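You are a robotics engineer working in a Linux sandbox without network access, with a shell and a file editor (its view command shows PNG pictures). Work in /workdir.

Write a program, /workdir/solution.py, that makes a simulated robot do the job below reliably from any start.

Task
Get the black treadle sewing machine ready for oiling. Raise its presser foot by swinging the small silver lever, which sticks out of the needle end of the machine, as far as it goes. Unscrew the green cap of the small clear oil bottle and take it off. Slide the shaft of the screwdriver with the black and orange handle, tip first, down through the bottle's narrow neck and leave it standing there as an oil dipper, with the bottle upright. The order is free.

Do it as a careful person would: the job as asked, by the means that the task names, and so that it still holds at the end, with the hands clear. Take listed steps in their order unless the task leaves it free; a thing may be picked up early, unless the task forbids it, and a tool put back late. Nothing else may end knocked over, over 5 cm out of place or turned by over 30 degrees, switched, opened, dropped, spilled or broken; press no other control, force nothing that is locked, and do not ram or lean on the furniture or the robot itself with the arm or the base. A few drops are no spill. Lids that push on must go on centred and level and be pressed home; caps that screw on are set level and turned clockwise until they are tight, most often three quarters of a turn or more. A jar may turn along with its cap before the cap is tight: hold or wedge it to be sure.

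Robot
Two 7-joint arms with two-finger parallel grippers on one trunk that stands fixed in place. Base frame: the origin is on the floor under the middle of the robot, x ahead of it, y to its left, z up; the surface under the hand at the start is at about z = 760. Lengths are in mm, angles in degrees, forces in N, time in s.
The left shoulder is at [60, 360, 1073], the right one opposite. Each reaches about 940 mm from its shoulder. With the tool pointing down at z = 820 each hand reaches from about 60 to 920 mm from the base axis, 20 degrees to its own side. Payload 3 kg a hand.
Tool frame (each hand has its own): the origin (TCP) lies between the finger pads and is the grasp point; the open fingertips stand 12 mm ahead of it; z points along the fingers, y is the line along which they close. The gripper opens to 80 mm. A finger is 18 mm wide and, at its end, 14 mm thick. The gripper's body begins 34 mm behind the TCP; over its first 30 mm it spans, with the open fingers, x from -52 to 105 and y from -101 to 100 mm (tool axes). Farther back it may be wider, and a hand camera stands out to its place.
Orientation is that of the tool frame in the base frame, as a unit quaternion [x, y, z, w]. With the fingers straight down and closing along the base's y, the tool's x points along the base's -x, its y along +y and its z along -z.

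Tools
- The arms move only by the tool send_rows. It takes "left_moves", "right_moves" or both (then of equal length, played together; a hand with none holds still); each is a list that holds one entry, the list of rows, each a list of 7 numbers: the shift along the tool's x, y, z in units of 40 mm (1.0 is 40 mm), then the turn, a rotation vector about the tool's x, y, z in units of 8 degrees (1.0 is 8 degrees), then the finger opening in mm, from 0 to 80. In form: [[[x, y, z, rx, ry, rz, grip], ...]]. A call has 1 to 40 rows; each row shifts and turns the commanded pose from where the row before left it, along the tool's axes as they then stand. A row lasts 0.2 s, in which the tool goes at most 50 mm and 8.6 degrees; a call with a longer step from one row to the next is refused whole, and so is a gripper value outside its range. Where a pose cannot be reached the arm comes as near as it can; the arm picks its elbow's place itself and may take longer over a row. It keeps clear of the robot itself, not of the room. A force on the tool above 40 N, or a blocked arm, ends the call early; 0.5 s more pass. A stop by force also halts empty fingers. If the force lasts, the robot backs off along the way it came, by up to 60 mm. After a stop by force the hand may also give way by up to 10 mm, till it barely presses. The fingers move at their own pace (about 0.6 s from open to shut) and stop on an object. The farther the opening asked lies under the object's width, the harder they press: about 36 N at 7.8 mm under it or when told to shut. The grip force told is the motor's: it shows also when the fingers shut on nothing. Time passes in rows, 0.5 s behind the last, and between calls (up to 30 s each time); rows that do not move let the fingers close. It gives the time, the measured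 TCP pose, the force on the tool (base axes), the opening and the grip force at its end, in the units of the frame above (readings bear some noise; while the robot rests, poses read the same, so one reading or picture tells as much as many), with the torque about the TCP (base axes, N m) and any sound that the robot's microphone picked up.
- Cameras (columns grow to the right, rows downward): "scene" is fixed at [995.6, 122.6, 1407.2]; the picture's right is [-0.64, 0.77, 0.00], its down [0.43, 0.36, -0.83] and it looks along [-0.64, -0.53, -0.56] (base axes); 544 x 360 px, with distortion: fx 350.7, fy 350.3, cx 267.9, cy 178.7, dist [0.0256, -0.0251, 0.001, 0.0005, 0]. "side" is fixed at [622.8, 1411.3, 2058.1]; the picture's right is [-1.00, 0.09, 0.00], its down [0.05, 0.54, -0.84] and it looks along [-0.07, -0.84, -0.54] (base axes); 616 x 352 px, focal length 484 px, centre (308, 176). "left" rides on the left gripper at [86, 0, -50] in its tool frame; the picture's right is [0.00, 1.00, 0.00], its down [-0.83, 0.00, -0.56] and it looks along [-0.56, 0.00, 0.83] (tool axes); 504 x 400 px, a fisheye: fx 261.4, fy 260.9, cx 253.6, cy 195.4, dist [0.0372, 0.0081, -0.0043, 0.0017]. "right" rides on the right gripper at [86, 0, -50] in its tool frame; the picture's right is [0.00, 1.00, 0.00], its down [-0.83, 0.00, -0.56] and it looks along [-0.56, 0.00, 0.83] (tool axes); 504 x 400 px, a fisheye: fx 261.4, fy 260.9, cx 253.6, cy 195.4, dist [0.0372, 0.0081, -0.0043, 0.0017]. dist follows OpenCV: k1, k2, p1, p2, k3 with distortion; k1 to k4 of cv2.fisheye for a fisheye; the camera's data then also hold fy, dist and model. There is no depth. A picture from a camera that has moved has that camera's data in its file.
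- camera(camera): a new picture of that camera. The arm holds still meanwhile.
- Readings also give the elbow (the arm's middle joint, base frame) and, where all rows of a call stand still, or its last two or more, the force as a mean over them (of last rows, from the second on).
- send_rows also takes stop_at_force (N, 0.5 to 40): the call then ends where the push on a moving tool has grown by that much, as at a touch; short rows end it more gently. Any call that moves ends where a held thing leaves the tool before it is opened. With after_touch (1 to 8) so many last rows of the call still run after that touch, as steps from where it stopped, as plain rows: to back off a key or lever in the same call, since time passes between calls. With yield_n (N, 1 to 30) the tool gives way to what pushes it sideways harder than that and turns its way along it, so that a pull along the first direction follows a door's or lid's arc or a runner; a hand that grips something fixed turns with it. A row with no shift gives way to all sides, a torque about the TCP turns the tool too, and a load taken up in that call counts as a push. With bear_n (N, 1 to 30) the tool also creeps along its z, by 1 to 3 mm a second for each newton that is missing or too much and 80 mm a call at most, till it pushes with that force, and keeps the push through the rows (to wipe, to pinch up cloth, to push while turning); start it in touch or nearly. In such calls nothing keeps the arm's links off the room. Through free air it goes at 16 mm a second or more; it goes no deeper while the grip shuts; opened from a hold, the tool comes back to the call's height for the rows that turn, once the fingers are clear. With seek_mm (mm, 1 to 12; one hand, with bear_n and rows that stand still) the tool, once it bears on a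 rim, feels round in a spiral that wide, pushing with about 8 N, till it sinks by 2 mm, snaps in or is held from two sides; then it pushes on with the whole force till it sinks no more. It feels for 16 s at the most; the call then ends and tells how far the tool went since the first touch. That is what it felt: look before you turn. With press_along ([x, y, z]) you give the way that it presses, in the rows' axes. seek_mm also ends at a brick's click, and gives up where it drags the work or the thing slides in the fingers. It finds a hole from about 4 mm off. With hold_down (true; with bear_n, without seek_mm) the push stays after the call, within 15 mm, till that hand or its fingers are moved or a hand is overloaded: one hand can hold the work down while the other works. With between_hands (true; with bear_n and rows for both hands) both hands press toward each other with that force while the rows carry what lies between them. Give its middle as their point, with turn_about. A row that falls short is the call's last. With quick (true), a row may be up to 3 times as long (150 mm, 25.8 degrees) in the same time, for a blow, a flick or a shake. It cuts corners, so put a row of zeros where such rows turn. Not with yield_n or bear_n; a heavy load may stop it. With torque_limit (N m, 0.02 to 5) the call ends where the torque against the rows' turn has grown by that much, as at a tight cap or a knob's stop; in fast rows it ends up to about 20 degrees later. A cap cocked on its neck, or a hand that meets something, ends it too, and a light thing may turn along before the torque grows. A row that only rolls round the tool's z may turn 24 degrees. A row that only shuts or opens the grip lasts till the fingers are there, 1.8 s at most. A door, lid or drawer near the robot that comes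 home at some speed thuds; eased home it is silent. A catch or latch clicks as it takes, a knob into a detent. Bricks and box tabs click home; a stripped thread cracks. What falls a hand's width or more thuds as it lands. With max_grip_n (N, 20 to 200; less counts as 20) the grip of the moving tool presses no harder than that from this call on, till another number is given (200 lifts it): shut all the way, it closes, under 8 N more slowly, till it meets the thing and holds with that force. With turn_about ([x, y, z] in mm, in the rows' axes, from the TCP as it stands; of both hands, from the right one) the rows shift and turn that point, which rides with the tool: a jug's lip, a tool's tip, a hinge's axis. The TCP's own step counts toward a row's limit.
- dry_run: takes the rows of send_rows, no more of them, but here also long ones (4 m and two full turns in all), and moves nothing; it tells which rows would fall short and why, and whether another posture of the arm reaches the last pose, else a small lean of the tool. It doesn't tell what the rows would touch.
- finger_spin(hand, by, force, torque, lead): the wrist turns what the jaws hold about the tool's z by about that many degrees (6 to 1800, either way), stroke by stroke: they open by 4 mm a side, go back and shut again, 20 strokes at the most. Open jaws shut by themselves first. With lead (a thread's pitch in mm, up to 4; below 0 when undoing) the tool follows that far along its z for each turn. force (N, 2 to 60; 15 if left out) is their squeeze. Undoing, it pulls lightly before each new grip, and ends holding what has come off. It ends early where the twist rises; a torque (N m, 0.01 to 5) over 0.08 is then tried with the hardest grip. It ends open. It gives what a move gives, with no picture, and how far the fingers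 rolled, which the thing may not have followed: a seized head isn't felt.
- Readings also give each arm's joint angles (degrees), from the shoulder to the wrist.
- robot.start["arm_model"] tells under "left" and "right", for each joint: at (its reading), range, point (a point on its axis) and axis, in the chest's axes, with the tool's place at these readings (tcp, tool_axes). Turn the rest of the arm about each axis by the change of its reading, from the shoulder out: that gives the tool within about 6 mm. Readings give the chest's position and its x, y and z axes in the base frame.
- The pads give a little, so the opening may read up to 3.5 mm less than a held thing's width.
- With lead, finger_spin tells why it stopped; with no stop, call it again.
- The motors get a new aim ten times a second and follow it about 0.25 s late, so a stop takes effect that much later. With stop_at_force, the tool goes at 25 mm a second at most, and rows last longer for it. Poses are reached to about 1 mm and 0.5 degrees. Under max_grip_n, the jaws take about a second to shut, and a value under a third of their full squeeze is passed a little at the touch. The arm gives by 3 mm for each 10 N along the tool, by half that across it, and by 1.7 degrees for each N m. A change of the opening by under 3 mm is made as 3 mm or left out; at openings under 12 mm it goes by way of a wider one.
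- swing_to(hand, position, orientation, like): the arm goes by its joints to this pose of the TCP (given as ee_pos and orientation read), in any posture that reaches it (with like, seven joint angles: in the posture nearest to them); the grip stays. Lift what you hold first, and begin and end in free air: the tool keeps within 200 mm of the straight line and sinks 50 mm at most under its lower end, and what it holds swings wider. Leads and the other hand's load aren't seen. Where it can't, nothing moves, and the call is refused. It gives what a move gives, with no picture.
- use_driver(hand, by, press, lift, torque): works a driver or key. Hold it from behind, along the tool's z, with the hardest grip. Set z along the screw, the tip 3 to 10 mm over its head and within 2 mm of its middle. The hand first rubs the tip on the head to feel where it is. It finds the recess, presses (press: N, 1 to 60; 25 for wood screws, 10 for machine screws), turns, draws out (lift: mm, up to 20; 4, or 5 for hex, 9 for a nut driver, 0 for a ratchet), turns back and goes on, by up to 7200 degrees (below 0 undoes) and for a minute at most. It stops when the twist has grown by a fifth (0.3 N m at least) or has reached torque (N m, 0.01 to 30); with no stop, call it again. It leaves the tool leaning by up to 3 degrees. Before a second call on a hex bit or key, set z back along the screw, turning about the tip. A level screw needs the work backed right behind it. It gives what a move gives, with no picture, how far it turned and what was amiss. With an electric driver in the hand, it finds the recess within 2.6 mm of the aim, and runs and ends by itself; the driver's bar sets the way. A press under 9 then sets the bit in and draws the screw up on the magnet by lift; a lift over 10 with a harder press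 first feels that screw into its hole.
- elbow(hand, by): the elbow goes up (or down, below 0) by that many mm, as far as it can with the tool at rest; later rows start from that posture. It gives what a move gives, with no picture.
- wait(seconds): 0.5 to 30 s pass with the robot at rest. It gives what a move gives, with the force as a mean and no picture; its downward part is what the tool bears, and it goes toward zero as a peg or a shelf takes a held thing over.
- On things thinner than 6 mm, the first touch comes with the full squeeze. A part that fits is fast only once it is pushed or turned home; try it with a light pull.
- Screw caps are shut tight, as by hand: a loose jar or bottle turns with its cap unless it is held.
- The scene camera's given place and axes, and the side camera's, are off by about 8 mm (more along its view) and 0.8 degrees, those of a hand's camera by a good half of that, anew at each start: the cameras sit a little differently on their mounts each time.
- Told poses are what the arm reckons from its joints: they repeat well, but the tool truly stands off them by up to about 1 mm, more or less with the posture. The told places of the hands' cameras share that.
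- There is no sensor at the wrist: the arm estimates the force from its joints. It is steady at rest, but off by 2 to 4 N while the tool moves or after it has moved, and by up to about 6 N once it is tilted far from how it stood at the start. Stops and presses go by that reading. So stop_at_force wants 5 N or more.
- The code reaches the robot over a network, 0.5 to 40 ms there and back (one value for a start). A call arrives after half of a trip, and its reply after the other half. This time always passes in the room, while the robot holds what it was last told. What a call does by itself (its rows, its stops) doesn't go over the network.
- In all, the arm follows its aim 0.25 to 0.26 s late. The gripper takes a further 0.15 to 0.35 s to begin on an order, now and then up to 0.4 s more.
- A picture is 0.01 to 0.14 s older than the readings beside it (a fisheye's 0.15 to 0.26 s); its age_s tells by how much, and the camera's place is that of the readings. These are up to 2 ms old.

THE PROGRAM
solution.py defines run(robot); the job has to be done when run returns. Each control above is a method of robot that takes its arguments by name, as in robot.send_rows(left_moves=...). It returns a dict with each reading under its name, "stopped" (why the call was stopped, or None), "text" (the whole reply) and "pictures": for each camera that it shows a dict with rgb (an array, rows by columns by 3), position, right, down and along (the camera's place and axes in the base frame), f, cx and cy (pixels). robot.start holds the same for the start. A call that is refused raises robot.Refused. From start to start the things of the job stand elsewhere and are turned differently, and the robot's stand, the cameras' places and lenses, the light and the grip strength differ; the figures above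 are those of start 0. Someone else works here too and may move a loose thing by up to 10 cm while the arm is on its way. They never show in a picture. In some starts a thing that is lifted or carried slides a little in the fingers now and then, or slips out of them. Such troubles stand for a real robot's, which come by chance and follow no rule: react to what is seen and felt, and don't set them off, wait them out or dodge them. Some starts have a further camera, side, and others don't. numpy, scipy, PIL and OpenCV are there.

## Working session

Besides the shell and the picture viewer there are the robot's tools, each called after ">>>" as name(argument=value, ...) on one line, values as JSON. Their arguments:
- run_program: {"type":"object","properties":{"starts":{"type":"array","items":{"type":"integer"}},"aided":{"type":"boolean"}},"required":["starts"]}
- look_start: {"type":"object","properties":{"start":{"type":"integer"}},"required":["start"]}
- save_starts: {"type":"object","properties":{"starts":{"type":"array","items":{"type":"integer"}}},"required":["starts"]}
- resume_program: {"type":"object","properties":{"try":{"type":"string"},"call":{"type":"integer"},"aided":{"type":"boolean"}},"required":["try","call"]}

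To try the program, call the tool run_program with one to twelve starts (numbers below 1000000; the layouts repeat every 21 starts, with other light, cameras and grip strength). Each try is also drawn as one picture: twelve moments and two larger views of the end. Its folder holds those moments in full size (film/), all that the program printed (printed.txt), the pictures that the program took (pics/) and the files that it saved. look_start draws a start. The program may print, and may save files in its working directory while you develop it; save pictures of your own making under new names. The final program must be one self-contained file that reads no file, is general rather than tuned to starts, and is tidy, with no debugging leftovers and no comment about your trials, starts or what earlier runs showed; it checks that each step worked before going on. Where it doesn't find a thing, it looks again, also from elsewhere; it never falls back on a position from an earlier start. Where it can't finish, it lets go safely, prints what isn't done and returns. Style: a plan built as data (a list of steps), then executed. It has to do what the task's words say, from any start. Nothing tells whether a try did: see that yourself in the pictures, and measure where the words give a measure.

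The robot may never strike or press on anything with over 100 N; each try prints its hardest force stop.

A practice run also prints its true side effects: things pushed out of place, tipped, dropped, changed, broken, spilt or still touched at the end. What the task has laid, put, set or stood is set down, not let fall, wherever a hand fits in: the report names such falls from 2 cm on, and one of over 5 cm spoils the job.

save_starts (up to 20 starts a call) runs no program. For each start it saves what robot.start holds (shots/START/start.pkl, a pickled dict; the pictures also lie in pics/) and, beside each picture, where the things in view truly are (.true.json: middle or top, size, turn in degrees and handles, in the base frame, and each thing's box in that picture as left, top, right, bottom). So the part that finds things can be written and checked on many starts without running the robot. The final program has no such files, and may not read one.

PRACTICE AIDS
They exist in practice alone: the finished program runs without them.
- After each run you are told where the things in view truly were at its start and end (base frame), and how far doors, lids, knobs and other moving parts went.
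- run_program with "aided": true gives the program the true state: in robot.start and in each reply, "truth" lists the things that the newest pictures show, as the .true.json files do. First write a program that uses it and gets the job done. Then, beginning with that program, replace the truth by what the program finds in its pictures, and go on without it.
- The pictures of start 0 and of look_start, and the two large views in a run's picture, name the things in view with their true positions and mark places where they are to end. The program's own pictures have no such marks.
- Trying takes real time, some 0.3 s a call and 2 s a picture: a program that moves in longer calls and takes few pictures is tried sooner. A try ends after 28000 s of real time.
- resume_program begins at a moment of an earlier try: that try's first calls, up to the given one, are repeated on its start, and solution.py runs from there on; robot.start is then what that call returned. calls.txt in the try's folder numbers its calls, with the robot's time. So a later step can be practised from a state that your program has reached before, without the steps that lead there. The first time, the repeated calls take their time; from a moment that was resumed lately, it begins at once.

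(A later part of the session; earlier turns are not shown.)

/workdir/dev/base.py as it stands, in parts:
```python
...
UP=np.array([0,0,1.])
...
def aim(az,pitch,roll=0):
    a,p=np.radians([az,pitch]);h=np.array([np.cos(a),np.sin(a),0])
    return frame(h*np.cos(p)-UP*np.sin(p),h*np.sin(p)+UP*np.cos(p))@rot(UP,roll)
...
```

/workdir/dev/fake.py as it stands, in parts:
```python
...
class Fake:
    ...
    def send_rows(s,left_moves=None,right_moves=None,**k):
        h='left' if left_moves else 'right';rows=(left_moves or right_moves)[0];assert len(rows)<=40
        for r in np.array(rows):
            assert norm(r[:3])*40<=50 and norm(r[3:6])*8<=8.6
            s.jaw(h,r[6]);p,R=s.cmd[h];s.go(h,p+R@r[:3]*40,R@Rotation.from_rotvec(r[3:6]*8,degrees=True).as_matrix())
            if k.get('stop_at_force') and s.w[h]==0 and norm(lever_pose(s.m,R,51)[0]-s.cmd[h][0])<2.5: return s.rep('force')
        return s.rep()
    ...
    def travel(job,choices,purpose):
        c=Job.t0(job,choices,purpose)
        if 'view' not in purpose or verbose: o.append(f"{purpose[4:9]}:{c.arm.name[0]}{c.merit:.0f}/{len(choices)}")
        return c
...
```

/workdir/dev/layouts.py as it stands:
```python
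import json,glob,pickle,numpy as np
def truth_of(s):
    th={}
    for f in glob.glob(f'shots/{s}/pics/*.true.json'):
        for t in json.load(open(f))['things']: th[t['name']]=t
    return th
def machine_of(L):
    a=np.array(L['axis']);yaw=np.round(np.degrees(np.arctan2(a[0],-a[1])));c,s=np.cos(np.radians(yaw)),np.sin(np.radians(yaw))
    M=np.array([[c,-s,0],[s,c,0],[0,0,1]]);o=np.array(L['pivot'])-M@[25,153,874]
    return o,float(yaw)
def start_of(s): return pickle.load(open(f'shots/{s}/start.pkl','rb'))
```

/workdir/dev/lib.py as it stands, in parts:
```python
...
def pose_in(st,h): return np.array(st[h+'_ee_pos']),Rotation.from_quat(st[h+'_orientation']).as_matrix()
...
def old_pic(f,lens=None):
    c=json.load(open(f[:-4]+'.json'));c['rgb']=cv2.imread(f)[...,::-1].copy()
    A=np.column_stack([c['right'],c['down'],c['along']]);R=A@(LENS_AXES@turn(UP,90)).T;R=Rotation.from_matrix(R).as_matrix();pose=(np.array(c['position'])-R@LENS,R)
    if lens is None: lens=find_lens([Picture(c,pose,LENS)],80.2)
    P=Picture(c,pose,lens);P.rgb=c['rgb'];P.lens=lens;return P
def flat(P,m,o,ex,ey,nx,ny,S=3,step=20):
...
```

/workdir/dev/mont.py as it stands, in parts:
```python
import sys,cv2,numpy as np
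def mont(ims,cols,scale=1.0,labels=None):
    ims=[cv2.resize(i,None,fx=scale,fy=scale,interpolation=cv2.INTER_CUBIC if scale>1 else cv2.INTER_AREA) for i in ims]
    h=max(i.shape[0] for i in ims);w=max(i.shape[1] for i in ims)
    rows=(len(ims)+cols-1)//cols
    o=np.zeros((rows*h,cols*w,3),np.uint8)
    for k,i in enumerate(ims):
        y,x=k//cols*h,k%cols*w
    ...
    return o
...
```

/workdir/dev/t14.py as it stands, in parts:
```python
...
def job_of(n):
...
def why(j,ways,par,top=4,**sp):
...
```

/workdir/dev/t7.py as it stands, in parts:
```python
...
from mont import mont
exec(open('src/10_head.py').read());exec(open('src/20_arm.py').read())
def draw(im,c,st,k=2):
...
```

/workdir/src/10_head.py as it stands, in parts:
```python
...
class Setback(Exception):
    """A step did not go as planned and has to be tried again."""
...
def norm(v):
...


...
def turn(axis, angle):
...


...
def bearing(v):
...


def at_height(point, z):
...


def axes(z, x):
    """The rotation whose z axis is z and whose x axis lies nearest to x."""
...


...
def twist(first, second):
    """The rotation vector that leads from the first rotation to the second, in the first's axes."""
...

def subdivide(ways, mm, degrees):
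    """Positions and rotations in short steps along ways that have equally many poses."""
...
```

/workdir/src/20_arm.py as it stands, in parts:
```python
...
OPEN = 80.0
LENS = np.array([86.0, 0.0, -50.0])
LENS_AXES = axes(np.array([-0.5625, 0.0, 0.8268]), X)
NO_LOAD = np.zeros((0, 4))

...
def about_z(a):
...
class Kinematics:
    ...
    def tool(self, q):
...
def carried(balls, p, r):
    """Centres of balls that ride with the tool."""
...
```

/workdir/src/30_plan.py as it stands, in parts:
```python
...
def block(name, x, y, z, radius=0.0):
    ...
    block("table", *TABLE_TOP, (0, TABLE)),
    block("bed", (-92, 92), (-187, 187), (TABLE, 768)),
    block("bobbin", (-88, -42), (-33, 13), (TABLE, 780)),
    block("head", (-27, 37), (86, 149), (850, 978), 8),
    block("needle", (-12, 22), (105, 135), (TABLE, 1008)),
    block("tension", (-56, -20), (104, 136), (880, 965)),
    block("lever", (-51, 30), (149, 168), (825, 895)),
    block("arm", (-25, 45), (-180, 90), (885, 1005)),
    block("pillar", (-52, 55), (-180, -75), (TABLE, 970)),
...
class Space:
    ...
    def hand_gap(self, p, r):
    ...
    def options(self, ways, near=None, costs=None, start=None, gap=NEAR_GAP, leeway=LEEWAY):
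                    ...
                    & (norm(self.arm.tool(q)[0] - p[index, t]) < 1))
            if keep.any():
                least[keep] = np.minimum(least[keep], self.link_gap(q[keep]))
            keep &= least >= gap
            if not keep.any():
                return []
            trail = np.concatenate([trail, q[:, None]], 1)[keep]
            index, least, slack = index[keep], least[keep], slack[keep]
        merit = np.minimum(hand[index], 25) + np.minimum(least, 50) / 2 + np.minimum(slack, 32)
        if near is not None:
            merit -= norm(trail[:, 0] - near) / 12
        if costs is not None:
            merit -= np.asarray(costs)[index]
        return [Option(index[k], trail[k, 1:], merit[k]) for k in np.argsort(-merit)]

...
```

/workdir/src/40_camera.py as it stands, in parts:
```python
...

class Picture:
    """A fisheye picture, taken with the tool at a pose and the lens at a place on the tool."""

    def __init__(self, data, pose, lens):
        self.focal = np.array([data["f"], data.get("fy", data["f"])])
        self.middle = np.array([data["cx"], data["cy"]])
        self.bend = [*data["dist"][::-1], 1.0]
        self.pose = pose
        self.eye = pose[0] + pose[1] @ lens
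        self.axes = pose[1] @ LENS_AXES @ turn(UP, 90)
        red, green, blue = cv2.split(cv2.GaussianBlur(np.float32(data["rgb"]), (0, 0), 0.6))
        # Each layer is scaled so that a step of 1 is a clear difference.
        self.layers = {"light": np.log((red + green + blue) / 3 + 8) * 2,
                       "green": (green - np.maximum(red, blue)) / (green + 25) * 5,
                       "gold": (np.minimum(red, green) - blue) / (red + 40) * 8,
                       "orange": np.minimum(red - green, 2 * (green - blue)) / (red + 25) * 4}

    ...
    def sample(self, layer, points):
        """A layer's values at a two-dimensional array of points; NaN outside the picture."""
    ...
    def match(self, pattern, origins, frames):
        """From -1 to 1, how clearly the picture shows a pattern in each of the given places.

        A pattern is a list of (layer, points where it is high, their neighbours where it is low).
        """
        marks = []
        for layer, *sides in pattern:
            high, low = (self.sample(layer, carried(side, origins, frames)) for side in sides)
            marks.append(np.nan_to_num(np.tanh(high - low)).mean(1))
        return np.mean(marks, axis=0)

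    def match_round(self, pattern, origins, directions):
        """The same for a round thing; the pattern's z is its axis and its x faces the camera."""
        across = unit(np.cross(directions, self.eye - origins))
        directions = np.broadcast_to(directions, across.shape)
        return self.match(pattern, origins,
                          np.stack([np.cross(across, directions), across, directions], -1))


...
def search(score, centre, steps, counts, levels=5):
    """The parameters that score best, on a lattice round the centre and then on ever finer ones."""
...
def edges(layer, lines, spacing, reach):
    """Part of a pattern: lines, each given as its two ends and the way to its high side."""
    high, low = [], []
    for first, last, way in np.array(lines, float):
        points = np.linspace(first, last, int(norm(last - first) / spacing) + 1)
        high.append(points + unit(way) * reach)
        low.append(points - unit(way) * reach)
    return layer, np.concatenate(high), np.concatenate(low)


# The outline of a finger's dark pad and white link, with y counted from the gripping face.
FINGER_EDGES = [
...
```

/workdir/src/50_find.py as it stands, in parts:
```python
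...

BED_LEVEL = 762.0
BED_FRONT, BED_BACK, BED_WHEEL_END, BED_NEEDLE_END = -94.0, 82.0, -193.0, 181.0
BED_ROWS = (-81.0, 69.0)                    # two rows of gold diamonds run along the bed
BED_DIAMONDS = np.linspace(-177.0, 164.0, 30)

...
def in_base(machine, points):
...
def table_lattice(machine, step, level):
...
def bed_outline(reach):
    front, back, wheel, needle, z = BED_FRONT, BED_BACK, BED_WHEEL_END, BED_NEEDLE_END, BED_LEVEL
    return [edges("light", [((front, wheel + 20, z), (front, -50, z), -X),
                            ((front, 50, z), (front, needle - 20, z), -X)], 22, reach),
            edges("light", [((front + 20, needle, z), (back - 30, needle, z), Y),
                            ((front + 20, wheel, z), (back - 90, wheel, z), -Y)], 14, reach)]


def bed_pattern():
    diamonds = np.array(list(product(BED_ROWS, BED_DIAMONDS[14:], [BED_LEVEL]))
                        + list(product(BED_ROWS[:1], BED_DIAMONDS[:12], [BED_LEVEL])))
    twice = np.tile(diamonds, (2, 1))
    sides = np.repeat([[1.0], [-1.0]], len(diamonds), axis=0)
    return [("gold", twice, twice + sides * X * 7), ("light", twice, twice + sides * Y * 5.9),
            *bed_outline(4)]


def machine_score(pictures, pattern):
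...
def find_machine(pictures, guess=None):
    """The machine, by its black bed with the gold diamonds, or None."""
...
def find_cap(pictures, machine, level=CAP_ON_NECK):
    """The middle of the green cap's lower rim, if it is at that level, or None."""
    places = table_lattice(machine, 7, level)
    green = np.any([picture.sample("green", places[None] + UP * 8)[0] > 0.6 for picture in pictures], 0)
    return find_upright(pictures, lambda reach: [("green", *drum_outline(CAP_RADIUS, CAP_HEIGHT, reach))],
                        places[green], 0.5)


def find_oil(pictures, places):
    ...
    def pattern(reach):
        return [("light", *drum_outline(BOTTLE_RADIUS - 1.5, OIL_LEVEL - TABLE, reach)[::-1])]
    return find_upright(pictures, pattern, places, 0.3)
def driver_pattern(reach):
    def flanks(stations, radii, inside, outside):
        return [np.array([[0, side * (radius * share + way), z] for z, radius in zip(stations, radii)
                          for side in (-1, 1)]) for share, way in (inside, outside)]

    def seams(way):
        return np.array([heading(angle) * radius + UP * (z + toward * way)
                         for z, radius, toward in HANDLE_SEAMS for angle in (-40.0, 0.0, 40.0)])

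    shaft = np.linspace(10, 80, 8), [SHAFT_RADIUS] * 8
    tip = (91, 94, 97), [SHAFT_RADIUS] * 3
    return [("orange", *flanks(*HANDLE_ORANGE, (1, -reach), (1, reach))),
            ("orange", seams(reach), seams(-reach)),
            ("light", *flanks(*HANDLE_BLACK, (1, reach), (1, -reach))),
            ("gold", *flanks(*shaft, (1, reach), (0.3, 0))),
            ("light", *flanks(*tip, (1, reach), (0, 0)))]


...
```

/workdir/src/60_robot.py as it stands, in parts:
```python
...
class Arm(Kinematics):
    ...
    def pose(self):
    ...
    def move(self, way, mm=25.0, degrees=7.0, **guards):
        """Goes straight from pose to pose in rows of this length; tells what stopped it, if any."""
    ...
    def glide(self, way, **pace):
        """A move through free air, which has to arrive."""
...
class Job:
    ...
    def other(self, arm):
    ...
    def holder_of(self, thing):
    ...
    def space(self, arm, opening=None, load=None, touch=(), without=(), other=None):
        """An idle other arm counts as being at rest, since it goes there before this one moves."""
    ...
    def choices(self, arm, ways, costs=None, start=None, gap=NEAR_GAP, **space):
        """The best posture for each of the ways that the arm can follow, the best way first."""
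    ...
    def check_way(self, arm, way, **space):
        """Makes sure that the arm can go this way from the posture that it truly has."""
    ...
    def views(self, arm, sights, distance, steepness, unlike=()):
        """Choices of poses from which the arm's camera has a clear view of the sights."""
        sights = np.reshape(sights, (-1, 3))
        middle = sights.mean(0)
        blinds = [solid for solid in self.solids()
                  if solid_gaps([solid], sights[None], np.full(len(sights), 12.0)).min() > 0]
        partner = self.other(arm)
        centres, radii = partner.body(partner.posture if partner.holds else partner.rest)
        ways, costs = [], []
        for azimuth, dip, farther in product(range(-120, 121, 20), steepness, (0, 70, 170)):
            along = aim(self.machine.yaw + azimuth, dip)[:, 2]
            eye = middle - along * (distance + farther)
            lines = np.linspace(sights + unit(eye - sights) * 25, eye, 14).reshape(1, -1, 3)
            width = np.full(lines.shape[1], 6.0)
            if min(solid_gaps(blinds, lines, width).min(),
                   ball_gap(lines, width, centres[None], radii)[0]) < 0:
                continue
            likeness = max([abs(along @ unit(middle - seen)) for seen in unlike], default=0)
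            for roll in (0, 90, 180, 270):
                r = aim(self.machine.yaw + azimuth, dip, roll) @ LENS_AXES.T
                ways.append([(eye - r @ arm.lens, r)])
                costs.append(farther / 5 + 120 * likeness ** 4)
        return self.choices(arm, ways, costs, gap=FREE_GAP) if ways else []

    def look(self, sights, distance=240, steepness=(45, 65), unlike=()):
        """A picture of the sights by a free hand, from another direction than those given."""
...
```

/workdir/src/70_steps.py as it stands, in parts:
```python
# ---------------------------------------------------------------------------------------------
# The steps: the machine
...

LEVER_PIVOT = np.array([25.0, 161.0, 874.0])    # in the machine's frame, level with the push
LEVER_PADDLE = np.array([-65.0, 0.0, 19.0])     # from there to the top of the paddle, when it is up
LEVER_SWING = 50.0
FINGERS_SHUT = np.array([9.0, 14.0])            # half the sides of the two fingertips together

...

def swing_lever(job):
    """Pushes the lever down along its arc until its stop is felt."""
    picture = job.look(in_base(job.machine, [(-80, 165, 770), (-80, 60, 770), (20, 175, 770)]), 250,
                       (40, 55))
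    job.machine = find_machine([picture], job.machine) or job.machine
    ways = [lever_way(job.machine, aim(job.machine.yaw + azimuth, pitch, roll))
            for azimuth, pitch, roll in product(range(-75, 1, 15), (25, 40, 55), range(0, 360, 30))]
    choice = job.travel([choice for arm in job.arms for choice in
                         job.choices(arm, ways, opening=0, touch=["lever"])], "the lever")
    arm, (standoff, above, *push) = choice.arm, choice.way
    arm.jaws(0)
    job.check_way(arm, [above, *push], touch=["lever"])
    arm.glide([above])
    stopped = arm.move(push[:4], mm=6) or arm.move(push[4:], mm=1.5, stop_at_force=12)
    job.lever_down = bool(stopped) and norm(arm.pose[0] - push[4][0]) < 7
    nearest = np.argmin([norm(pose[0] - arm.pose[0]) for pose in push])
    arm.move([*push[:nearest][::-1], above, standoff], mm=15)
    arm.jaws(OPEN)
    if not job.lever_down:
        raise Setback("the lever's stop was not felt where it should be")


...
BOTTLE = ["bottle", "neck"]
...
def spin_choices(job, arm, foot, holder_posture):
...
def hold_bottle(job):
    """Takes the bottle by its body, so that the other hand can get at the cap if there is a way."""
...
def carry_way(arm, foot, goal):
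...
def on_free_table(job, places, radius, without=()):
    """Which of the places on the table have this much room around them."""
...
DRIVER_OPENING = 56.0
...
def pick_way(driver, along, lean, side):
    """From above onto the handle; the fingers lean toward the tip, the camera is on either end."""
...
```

View /workdir/view/a.png

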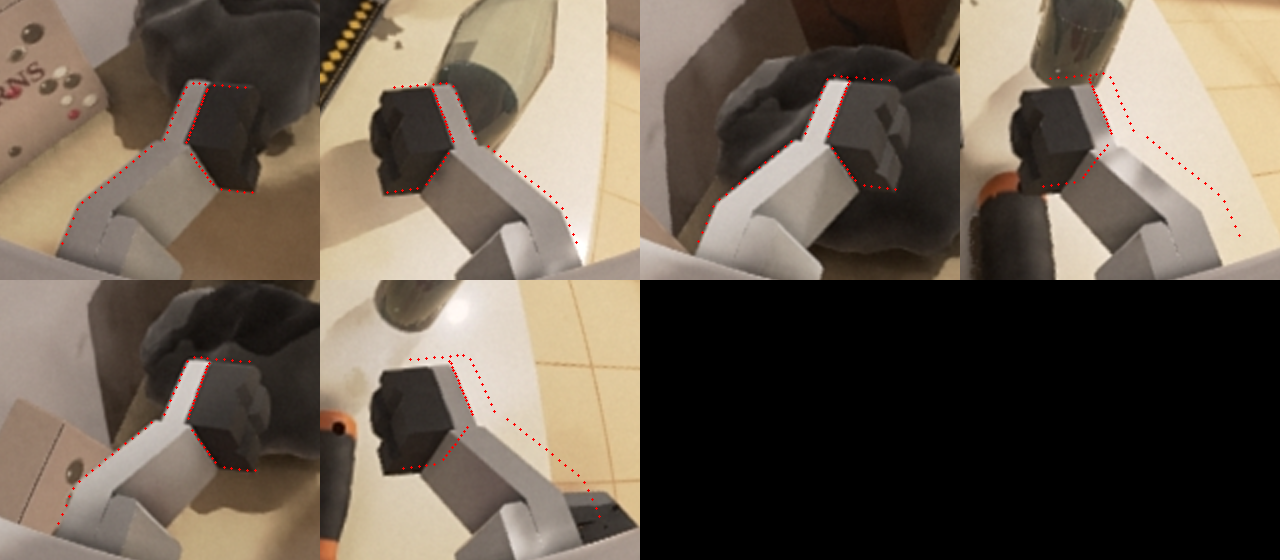

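```bash
cd /workdir; python3 - <<'E'
s=open('src/40_camera.py').read()
s=s.replace('''class Picture:
    """A fisheye picture, taken with the tool at a pose and the lens at a place on the tool."""
''','''# Part of a pattern: points where a layer of the picture is high, and their neighbours where it is
# low. If it is unsigned, only a difference counts. A pattern is a list of such parts.
Part = namedtuple("Part", "layer high low unsigned", defaults=[False])


class Picture:
    """A fisheye picture, taken with the tool at a pose and the lens at a pose on the tool."""
''')
s=s.replace('''pose[1] @ lens
        self.axes = pose[1] @ LENS_AXES @ turn(UP, 90)''','''pose[1] @ lens[0]
        self.axes = pose[1] @ lens[1] @ turn(UP, 90)''')
a=s.index('        """From -1 to 1, how clearly');b=s.index('    def match_round')
s=s[:a]+'''        """From -1 to 1, how clearly the picture shows a pattern in each of the given places."""
        marks = []
        for layer, *sides, unsigned in pattern:
            high, low = (self.sample(layer, carried(side, origins, frames)) for side in sides)
            steps = np.nan_to_num(np.tanh(high - low))
            marks.append((np.abs(steps) if unsigned else steps).mean(1))
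        return np.mean(marks, axis=0)

'''+s[b:]
s=s.replace("return layer, np.concatenate(high), np.concatenate(low)","return Part(layer, np.concatenate(high), np.concatenate(low))")
a=s.index("# The outline of a finger's dark pad")
s=s[:a]+'''# The edges of a finger's dark pad and of its white link, with y counted from the gripping face.
PAD_EDGES = [((9, 9.3, -3), (9, 9.3, 10), Y), ((9, 1, 11.2), (9, 8, 11.2), UP),
             ((-9, 1, -3.3), (-9, 8, -3.3), -UP), ((6, 9.3, -3.8), (-7, 9.3, -3.4), -UP)]
LINK_EDGES = [((9, 10, 11.2), (9, 13, 11.2), UP), ((9, 14.2, -3), (9, 14.2, 10), Y),
              ((9, 16.3, -5.1), (9, 26, -19.4), (0, 3, 2)), ((9, 26.6, -21), (9, 26.6, -28), Y)]


def find_lens(pictures, opening):
    """How the lens truly sits on the tool, from the edges of the fingers, or None."""
    parts = [edges("light", PAD_EDGES[:1], 1.5, 0.45), edges("light", PAD_EDGES[1:], 1.5, 0.45),
             edges("light", LINK_EDGES, 1.5, 0.45)._replace(unsigned=True)]
    pattern = [Part(layer, *((side + Y * opening / 2) * [1, finger, 1] for side in sides), unsigned)
               for layer, *sides, unsigned in parts for finger in (1, -1)]

    def lenses(errors):
        """Errors: three shifts along the lens's axes, and its roll."""
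        return LENS[0] + errors[:, :3] @ LENS[1].T, LENS[1] @ about_z(np.radians(errors[:, 3]))

    def score(errors):
        places, frames = lenses(errors)
        marks = []
        for picture in pictures:
            seen = picture.pose[1] @ LENS[1] @ frames.transpose(0, 2, 1)
            marks.append(picture.match(pattern, picture.eye - np.einsum("nij,nj->ni", seen, places), seen))
        return np.mean(marks, axis=0)

    error = search(score, np.zeros(4), (0.7, 0.7, 1.6, 0), (14, 14, 14, 0), 1)[0]
    error, mark = search(score, error, (0.4, 0.4, 0.8, 0.25), (3, 3, 4, 4))
    return tuple(part[0] for part in lenses(error[None])) if mark > 0.3 else None


'''
open('src/40_camera.py','w').write(s)
s=open('src/20_arm.py').read()
s=s.replace('''LENS = np.array([86.0, 0.0, -50.0])
LENS_AXES = axes(np.array([-0.5625, 0.0, 0.8268]), X)
''','''LENS = np.array([86.0, 0.0, -50.0]), axes(np.array([-0.5625, 0.0, 0.8268]), X)
''');open('src/20_arm.py','w').write(s)
s=open('src/60_robot.py').read()
s=s.replace('''@ LENS_AXES.T
                ways.append([(eye - r @ arm.lens, r)])''','''@ LENS[1].T
                ways.append([(eye - r @ LENS[0], r)])''');open('src/60_robot.py','w').write(s)
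s=open('src/50_find.py').read()
import re
s=s.replace('[("gold", twice, twice + sides * X * 7), ("light", twice','[Part("gold", twice, twice + sides * X * 7), Part("light", twice').replace('[("green"','[Part("green"').replace('[("light", *drum','[Part("light", *drum').replace('[("orange"','[Part("orange"').replace('            ("orange"','            Part("orange"').replace('            ("light"','            Part("light"').replace('            ("gold"','            Part("gold"')
open('src/50_find.py','w').write(s)
s=open('dev/lib.py').read()
s=s.replace("LENS_AXES","LENS[1]").replace("R@LENS,R","R@LENS[0],R")
s+='''
def lerr(l): return np.append(l[0]-LENS[0],twist(LENS[1],l[1])[2]) if l else None
'''
open('dev/lib.py','w').write(s)
E
cat > dev/t17.py <<'E'
from lib import *
np.set_printoptions(precision=2)
for f in sorted(glob.glob('runs/003*/pics/*left.png')+glob.glob('runs/006*/pics/00[025]*left.png')+glob.glob('runs/009*/pics/*left.png')[:6])+sorted(glob.glob('runs/00[589]*/pics/*right.png'))[:12]:
    P=old_pic(f,LENS);print(f[5:8],f[-13:-4],lerr(find_lens([P],80.2)))
E
cat > dev/t10.py <<'E'
from lib import *
L={}
for s in range(40):
    st=start_of(s)
    for h in ('left','right'): L[s,h]=find_lens([Picture(st['pictures'][h],pose_in(st,h),LENS)],st[h+'_width'])
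O=pickle.load(open('dev/lens.pkl','rb'))
a=np.array([lerr(l) for l in L.values()]);np.set_printoptions(precision=2);print(a.mean(0),a.std(0),np.abs(a).max(0))
for k in L:
    o=O[k] if len(O[k])==3 else O[k][0]
    if norm(o-L[k][0])>1.2: print(k,L[k][0]-o)
pickle.dump(L,open('dev/lens.pkl','wb'))
E
export OMP_NUM_THREADS=1 OPENBLAS_NUM_THREADS=1; python3 dev/t10.py > /tmp/a & python3 dev/t17.py | paste - -; wait; cat /tmp/a
```

```text
003 /000_left [ 5.48 -0.97 -0.63 -0.77]	003 /005_left [ 5.46 -0.95 -0.52 -0.7 ]
003 /008_left [ 5.43 -0.85 -0.48 -0.61]	003 /010_left [ 5.38 -1.25 -0.88 -1.  ]
003 /012_left [ 5.46 -0.95 -0.52 -0.69]	003 /015_left [ 5.5  -0.9  -0.61 -0.66]
006 /000_left [ 5.48 -0.97 -0.63 -0.77]	006 /002_left [ 5.38 -1.02 -0.57 -0.72]
006 /005_left [ 5.45 -1.   -0.59 -0.66]	009 /000_left [ 5.48 -0.97 -0.63 -0.77]
009 /002_left [ 5.34 -1.   -0.6  -0.69]	009 /005_left [ 5.37 -0.92 -0.52 -0.66]
009 /007_left [ 5.34 -0.9  -0.6  -0.66]	009 /018_left [ 5.49 -0.87 -0.56 -0.67]
009 /023_left [ 5.31 -1.07 -0.38 -0.77]	005 000_right [-2.73 -2.82  0.14  0.34]
005 002_right [-2.78 -2.9   0.17  0.41]	005 005_right [-2.69 -2.82  0.17  0.42]
005 007_right [-2.68 -2.92  0.11  0.33]	005 009_right [-2.73 -2.92  0.14  0.34]
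005 011_right None	008 000_right [-2.73 -2.82  0.14  0.34]
009 000_right [-2.73 -2.82  0.14  0.34]	009 009_right [-2.8  -2.9   0.15  0.41]
009 012_right [-2.66 -2.9   0.    0.39]	
[0.33 0.29 0.39 0.04] [3.63 2.57 5.14 0.33] [ 9.43  6.62 15.92  0.8 ]
(22, 'right') [ 0.06  1.07 -0.63]
```

```bash
cd /workdir; cat > dev/t18.py <<'E'
from lib import *
from scipy.optimize import minimize
np.set_printoptions(precision=2)
m=Machine(np.array([835,-305,0.]),0)
for h,fs in (('left',glob.glob('runs/003*/pics/*left.png')+glob.glob('runs/006*/pics/00[2579]*left.png')),('right',glob.glob('runs/005*/pics/00[02579]_right.png')+glob.glob('runs/006*/pics/01[46]_right.png')+glob.glob('runs/006*/pics/028_right.png'))):
    l=old_pic(f'runs/003_start2/pics/000_{h}.png').lens
    P=[old_pic(f,l) for f in sorted(fs)]
    def setrot(x):
        D=Rotation.from_rotvec([x[0],x[1],0],degrees=True).as_matrix();F=l[1]@D@l[1].T;c=np.array([9,0,0.]);L=(c+F@(l[0]-c),F@l[1])
        for p in P: p.eye=p.pose[0]+p.pose[1]@L[0];p.axes=p.pose[1]@L[1]@turn(UP,90)
        return L
    def f(x):
        setrot(x[:2]/4);z,r0,r1,y0,y1=x[2:]+[764,-81,69,-177,164]
        ys=np.linspace(y0,y1,30);d=np.array(list(product((r0,r1),ys[14:],[z]))+list(product([r0],ys[:12],[z])));tw=np.tile(d,(2,1));sd=np.repeat([[1.],[-1.]],len(d),0)
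        pat=[Part('gold',tw,tw+sd*X*5.5),Part('light',tw,tw+sd*Y*5.9),Part('light',tw+sd*X*2,tw+sd*X*6),Part('light',tw+sd*Y*2,tw+sd*Y*5.9)]
        return -sum(machine_score([p],pat)(np.array([[835,-305,0.]]))[0] for p in P)
    rng=np.random.default_rng(0);best=min((minimize(f,rng.normal(0,2,7),method='Powell',options=dict(xtol=.02,ftol=1e-4,maxfev=700)) for _ in range(5)),key=lambda r:r.fun)
    print(h,best.fun/len(P),best.x[:2]/4,best.x[2:]+[764,-81,69,-177,164])
    pickle.dump(setrot(best.x[:2]/4),open(f'dev/lens2{h}.pkl','wb'))
E
export OMP_NUM_THREADS=1 OPENBLAS_NUM_THREADS=1; time python3 dev/t18.py
cat > dev/t16.py <<'E'
from lib import *
m=Machine(np.array([835,-305,0.]),0);l=pickle.load(open('dev/lens2left.pkl','rb'))
P={k:old_pic(f'runs/003_start2/pics/{k}_left.png',l) for k in ('005','008','010','012','015')}
q=old_pic('runs/006_start2/pics/005_left.png',l)
ims=[flat(P['010'],m,(60,148,1020),(-1,0,0),(0,0,-1),140,180),flat(q,m,(-47,190,1020),(0,-1,0),(0,0,-1),140,180),flat(P['012'],m,(-47,190,1020),(0,-1,0),(0,0,-1),140,180),
 flat(P['015'],m,(-80,80,893),(0,1,0),(1,0,0),140,130),flat(P['012'],m,(-80,80,893),(0,1,0),(1,0,0),140,130),flat(P['008'],m,(-110,80,765),(0,1,0),(1,0,0),140,130)]
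cv2.imwrite('view/a.png',mont(ims,3)[:930])
E
python3 dev/t16.py
```

```text
left -0.46347648 [0.52 0.09] [ 766.48  -77.91   70.8  -178.64  165.27]
right -0.48339713 [-0.1  -0.21] [ 763.27  -79.82   68.53 -176.5   163.73]
real	0m21.888s
user	0m21.160s
sys	0m0.384s
```

View /workdir/view/a.png

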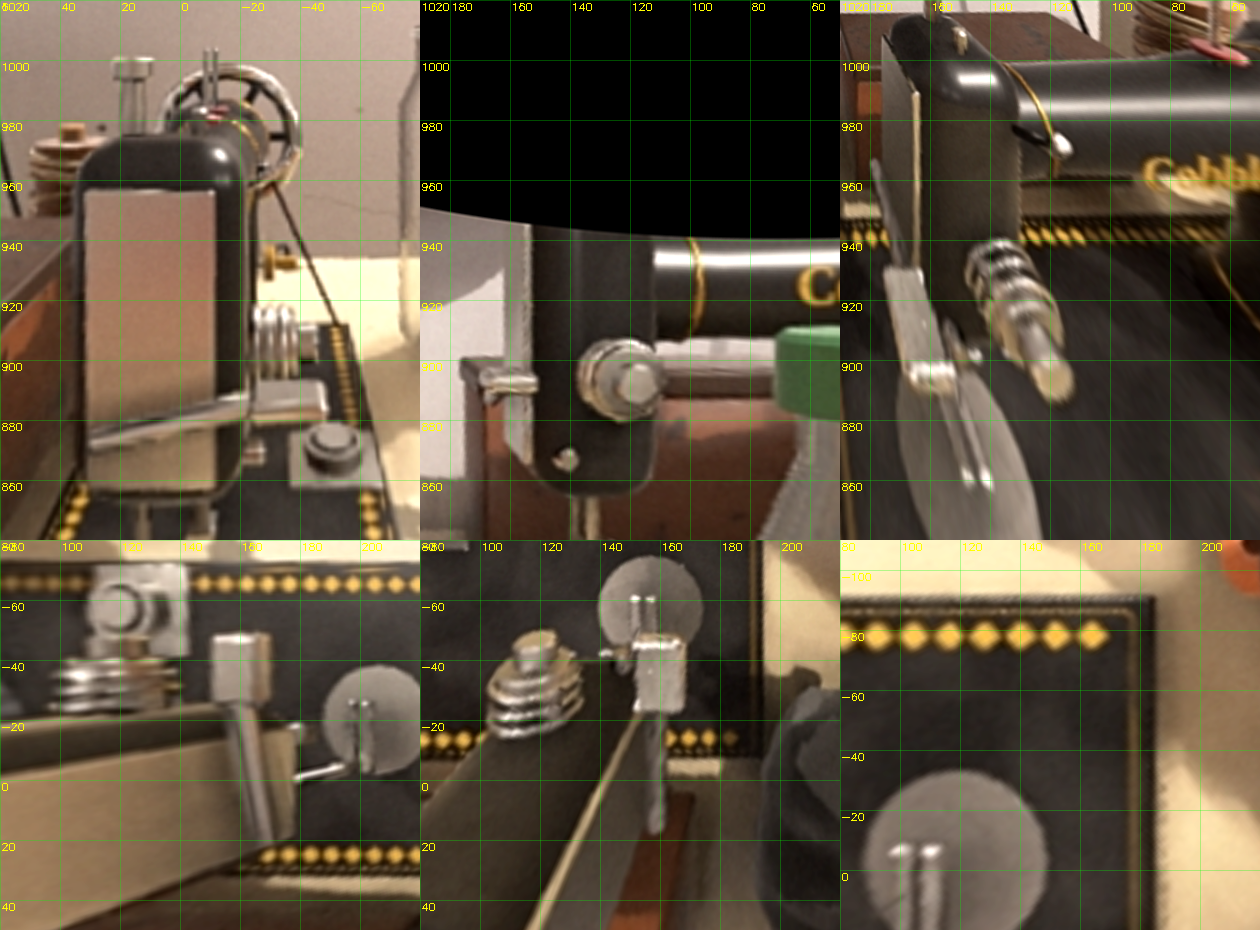

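```bash
cd /workdir; python3 - <<'E'
s=open('src/30_plan.py').read()
s=s.replace('''    block("head", (-27, 37), (86, 149), (850, 978), 8),
    block("needle", (-12, 22), (105, 135), (TABLE, 1008)),
    block("tension", (-56, -20), (104, 136), (880, 965)),
    block("lever", (-51, 30), (149, 168), (825, 895)),
    block("arm", (-25, 45), (-180, 90), (885, 1005)),''','''    block("head", (-26, 37), (92, 149), (853, 977), 10),
    block("needle", (-14, 24), (105, 135), (TABLE, 1008)),
    block("tension", (-50, -10), (103, 135), (877, 909), 12),
    block("take-up", (-42, -20), (88, 114), (935, 962), 8),
    block("lever", (-50, 30), (149, 168), (825, 895)),
    block("arm", (-25, 45), (-180, 95), (895, 1005)),''')
s=s.replace('block("bed", (-92, 92), (-187, 187), (TABLE, 768))','block("bed", (-92, 84), (-194, 182), (TABLE, 766))')
open('src/30_plan.py','w').write(s)
s=open('src/50_find.py').read()
s=s.replace('BED_LEVEL = 762.0','BED_LEVEL = 764.5').replace('-94.0, 82.0, -193.0, 181.0','-92.0, 82.0, -193.0, 181.0').replace('(-81.0, 69.0)','(-78.7, 69.7)').replace('-177.0, 164.0, 30','-177.5, 164.5, 30')
open('src/50_find.py','w').write(s)
E
cat > dev/t15.py <<'E'
from t14 import *
def lever_pose(machine, rotation, angle, finger,follow):
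    swing = turn(UP, machine.yaw) @ turn(-Y, angle)
    rotation=turn(turn(UP, machine.yaw) @-Y,follow*angle)@rotation
    corner = np.append(np.array([9,7 if finger else 14]) * np.tanh(-5 * swing[:, 2] @ rotation[:, :2]), FINGERTIP)+Y*finger*47
    return in_base(machine, LEVER_PIVOT) + swing @ LEVER_PADDLE - rotation @ corner, rotation
def lever_way(machine, rotation,finger,follow):
    push = [lever_pose(machine, rotation, angle,finger,follow) for angle in (-12, 0, 28,  LEVER_SWING, 56)]
    return [(push[0][0] - push[0][1][:, 2] * 30, push[0][1]), *push]
for n in map(int,sys.argv[1:]):
    j=job_of(n)
    for f,fo in ((0,0),(1,0),(-1,0),(0,-.4),(1,-.4),(-1,-.4)):
        par=list(product(range(-90,71,10),range(10,81,10),range(0,360,15)));ways=[lever_way(j.machine,aim(j.machine.yaw+a,p,r),f,fo) for a,p,r in par]
        C=[j.choices(a,ways,touch=['lever'],opening=abs(f)*80,gap=3) for a in j.arms]
        S=j.space(j.arms[0],touch=['lever'],opening=abs(f)*80)
        gap=lambda w:int(S.hand_gap(*[x[0] for x in subdivide([w],10,10)]).min())
        print(n,f,fo,[len(c) for c in C],[(k.arm.name[0],par[k.index],int(k.merit),gap(k.way)) for c in C for k in c[:2]])
E
export OMP_NUM_THREADS=1 OPENBLAS_NUM_THREADS=1; python3 dev/t15.py 1 3 > /tmp/a & python3 dev/t15.py 13 10; wait; cat /tmp/a
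```

```text
13 0 0 [5, 1] [('l', (-80, 20, 135), 28, 8), ('l', (-80, 30, 135), 25, 8), ('r', (-70, 20, 330), 7, 5)]
13 1 0 [8, 6] [('l', (-90, 40, 150), 34, 7), ('l', (-80, 50, 165), 29, 5), ('r', (-90, 50, 150), 34, 4), ('r', (-80, 50, 165), 34, 5)]
13 -1 0 [3, 15] [('l', (-80, 30, 300), 11, 9), ('l', (-60, 10, 210), 8, 9), ('r', (-70, 20, 315), 33, 11), ('r', (-70, 30, 315), 32, 10)]
13 0 -0.4 [6, 5] [('l', (-70, 20, 60), 24, 5), ('l', (-70, 20, 75), 20, 3), ('r', (-60, 30, 345), 25, 8), ('r', (-60, 30, 75), 22, 5)]
13 1 -0.4 [4, 3] [('l', (-80, 30, 165), 31, 4), ('l', (-70, 40, 180), 30, 6), ('r', (-70, 40, 180), 31, 6), ('r', (-60, 40, 195), 19, 3)]
13 -1 -0.4 [1, 7] [('l', (-80, 30, 60), 39, 4), ('r', (-70, 20, 345), 36, 11), ('r', (-70, 20, 330), 36, 14)]
10 0 0 [18, 13] [('l', (-80, 30, 120), 37, 7), ('l', (-70, 30, 225), 36, 4), ('r', (-60, 20, 300), 46, 3), ('r', (-60, 20, 285), 46, 4)]
10 1 0 [24, 23] [('l', (-80, 40, 225), 45, 5), ('l', (-60, 20, 45), 41, 13), ('r', (-50, 10, 45), 50, 6), ('r', (-50, 20, 60), 50, 10)]
10 -1 0 [15, 14] [('l', (-50, 50, 150), 40, 3), ('l', (-50, 40, 150), 38, 8), ('r', (-50, 40, 150), 45, 8), ('r', (-50, 10, 255), 44, 6)]
10 0 -0.4 [15, 14] [('l', (-60, 30, 60), 41, 6), ('l', (-70, 20, 60), 38, 6), ('r', (-60, 10, 315), 48, 8), ('r', (-60, 30, 60), 46, 6)]
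10 1 -0.4 [7, 9] [('l', (-80, 20, 150), 44, 11), ('l', (-70, 30, 150), 38, 5), ('r', (-50, 10, 60), 52, 10), ('r', (-50, 20, 60), 49, 10)]
10 -1 -0.4 [3, 7] [('l', (-50, 30, 165), 34, 5), ('l', (-40, 30, 165), 33, 4), ('r', (-70, 20, 330), 44, 6), ('r', (-70, 10, 315), 42, 10)]
1 0 0 [6, 0] [('l', (-90, 40, 300), 41, 3), ('l', (-80, 40, 300), 33, 3)]
1 1 0 [10, 0] [('l', (-80, 20, 30), 48, 3), ('l', (-80, 20, 15), 45, 4)]
1 -1 0 [7, 0] [('l', (-60, 50, 150), 42, 4), ('l', (-90, 30, 285), 38, 4)]
1 0 -0.4 [6, 0] [('l', (-80, 40, 315), 38, 3), ('l', (-80, 30, 315), 29, 7)]
1 1 -0.4 [3, 0] [('l', (-90, 50, 165), 53, 4), ('l', (-70, 20, 45), 38, 5)]
1 -1 -0.4 [6, 0] [('l', (-90, 20, 330), 47, 8), ('l', (-90, 30, 300), 33, 4)]
3 0 0 [1, 0] [('l', (-80, 30, 285), 9, 4)]
3 1 0 [2, 2] [('l', (10, 10, 90), 13, 5), ('l', (-50, 50, 330), 12, 3), ('r', (-50, 50, 330), 23, 3), ('r', (-60, 50, 330), 15, 4)]
3 -1 0 [0, 1] [('r', (-60, 50, 150), 17, 3)]
3 0 -0.4 [0, 0] []
3 1 -0.4 [0, 0] []
3 -1 -0.4 [0, 0] []
```

```bash
cd /workdir; python3 - <<'E'
s=open('src/70_steps.py').read()
a=s.index('def lever_pose');b=s.index('# ------',s.index('def swing_lever'))
s=s[:a]+'''def lever_pose(machine, rotation, finger, angle):
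    """The pose at which the leading corner of an open finger touches the paddle at this angle."""
    swing = turn(UP, machine.yaw) @ turn(-Y, angle)
    corner = np.append(FINGER_END * np.tanh(-5 * swing[:, 2] @ rotation[:, :2]), FINGERTIP)
    corner[1] += finger * (OPEN / 2 + FINGER_END[1])
    return in_base(machine, LEVER_PIVOT) + swing @ LEVER_PADDLE - rotation @ corner, rotation


def lever_way(machine, rotation, finger):
    push = [lever_pose(machine, rotation, finger, angle) for angle in (-12, 5, 24, 42, LEVER_SWING, 57)]
    return [(push[0][0] - rotation[:, 2] * 35, rotation), *push]


def swing_lever(job):
    """Pushes the lever down along its arc until its stop is felt."""
    picture = job.look(in_base(job.machine, [(-80, 165, 770), (-80, 60, 770), (20, 175, 770)]), 250,
                       (40, 55))
    job.machine = find_machine([picture], job.machine) or job.machine
    ways = [lever_way(job.machine, aim(job.machine.yaw + azimuth, pitch, roll), finger)
            for azimuth, pitch, roll, finger
            in product(range(-90, 11, 10), range(10, 51, 10), range(0, 360, 15), (1, -1))]
    choice = job.travel([choice for arm in job.arms for choice in
                         job.choices(arm, ways, gap=2, touch=["lever"])], "the lever")
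    arm, (standoff, above, *push) = choice.arm, choice.way
    job.check_way(arm, [above, *push], touch=["lever"])
    arm.glide([above], mm=12)
    stopped = arm.move(push[:3], mm=5) or arm.move(push[3:], mm=1.5, stop_at_force=12)
    job.lever_down = bool(stopped) and norm(arm.pose[0] - push[3][0]) < 7
    nearest = np.argmin([norm(pose[0] - arm.pose[0]) for pose in push])
    arm.move([*push[:nearest][::-1], above, standoff], mm=12)
    if not job.lever_down:
        raise Setback("the lever's stop was not felt where it should be")


'''+s[b:]
s=s.replace("FINGERS_SHUT = np.array([9.0, 14.0])            # half the sides of the two fingertips together","FINGER_END = np.array([9.0, 7.0])               # half the sides of a fingertip")
s=s.replace("LEVER_PIVOT = np.array([25.0, 161.0, 874.0])","LEVER_PIVOT = np.array([25.0, 160.0, 874.0])").replace("[-65.0, 0.0, 19.0]","[-63.0, 0.0, 19.0]")
open('src/70_steps.py','w').write(s)
s=open('src/30_plan.py').read()
s=s.replace("merit = np.minimum(hand[index], 25) + np.minimum(least, 50) / 2 + np.minimum(slack, 32)","merit = (np.interp(hand[index], (0, 10, 30), (0, 25, 35)) + np.minimum(least, 50) / 2\n                 + np.interp(slack, (10, 22, 35), (0, 18, 24)))")
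open('src/30_plan.py','w').write(s)
s=open('dev/fake.py').read()
s=s.replace("s.w[h]==0 and norm(lever_pose(s.m,R,51)[0]-s.cmd[h][0])<2.5","min(norm(lever_pose(s.m,R,f,51)[0]-s.cmd[h][0]) for f in (1,-1))<2.5")
open('dev/fake.py','w').write(s)
E
cat > dev/t19.py <<'E'
from t14 import *
for n in (9,12,13,16):
    j=job_of(n);print(n)
    grips = list(product((-62, -50, -38,-14), range(-40, 31, 10), (1, -1)))
    why(j,[pick_way(j.driver,*g) for g in grips],grips,opening=DRIVER_OPENING, touch=["table", "bed"],without=["driver"])
j=job_of(6);j.lever_down=True;hold_bottle(j);h=j.holder_of('bottle');print(h.posture,bearing(h.target[1][:,2]))
places = table_lattice(j.machine, 35, TABLE);places = places[on_free_table(j, places, 38, BOTTLE) & (norm(places - j.bottle) < 300)]
ways = [carry_way(h, j.bottle, place) for place in places]
load = np.array([[*(at_height(j.bottle, z) - h.target[0]) @ h.target[1], 27] for z in (790, 830, 885)])
C=j.choices(h, ways, norm(places - j.bottle) / 3, h.posture, gap=0, load=load,without=BOTTLE, touch=["table"])
print(len(places),len(C))
for c in C:
    sp=spin_choices(j,j.other(h),places[c.index],c.last);print((places[c.index]-j.machine.origin)[:2],int(c.merit),len(sp),sp and int(sp[0].merit),end='; ')
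E
export OMP_NUM_THREADS=1 OPENBLAS_NUM_THREADS=1; python3 dev/t19.py
```

```text
9
  hand-free 7 arms [7, 0]
    20.4 (-14, -20, 1) table [ 93.   0. -62.  22.] 5
    19.9 (-14, -10, 1) rags [  0.  72. -78.  32.] 5
    14.9 (-14, -30, -1) lever [ 93.   0. -62.  22.] 5
    14.8 (-14, -40, -1) table [-39.   0. -52.  16.] 5
12
  hand-free 10 arms [0, 10]
    27.8 (-14, -10, 1) rags [  0.  72. -78.  32.] 5
    20.4 (-14, -20, 1) table [ 93.   0. -62.  22.] 5
    17.9 (-14, -30, -1) lever [ 93.   0. -62.  22.] 5
    17.1 (-14, 0, 1) rags [  0.  72. -78.  32.] 5
13
  hand-free 1 arms [1, 0]
    8.0 (-14, -40, -1) rags [  0. -90. -45.  14.] 5
    4.0 (-14, -30, -1) rags [  0. -90. -45.  14.] 5
    1.2 (-14, -30, 1) table [ 93.   0. -62.  22.] 5
    -0.1 (-14, -20, 1) rags [  0.  90. -45.  14.] 5
16
  hand-free 13 arms [9, 13]
    38.9 (-14, -10, 1) table [ 93.   0. -62.  22.] 5
    32.7 (-14, 0, 1) lever [-39.   0. -52.  16.] 2
    21.3 (-38, -20, 1) table [ 93.   0. -62.  22.] 5
    20.4 (-14, -20, 1) table [ 93.   0. -62.  22.] 5
[  21.4   41.6  -13.1  118.  -112.2   65.2  -16. ] -49.99999999995
36 24
[-165.  -10.] 57 0 []; [-165.  -45.] 49 0 []; [-165.   25.] 48 0 []; [-200.  -10.] 45 0 []; [-200.  -45.] 41 0 []; [-200.   25.] 41 0 []; [-165.   60.] 37 0 []; [-235.  -10.] 33 0 []; [-200.   60.] 32 0 []; [-235.  -45.] 31 0 []; [-235.   25.] 31 0 []; [-165.   95.] 25 0 []; [-235.   60.] 24 0 []; [-200.   95.] 22 0 []; [-235.   95.] 16 0 []; [-165.  130.] 13 0 []; [-200.  130.] 11 0 []; [-235.  130.] 6 0 []; [-165.  165.] 1 0 []; [-200.  165.] 0 0 []; [-235.  165.] -3 0 []; [-235.  200.] -14 0 []; [-235.  235.] -25 0 []; [-235.  270.] -36 0 []; 
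```

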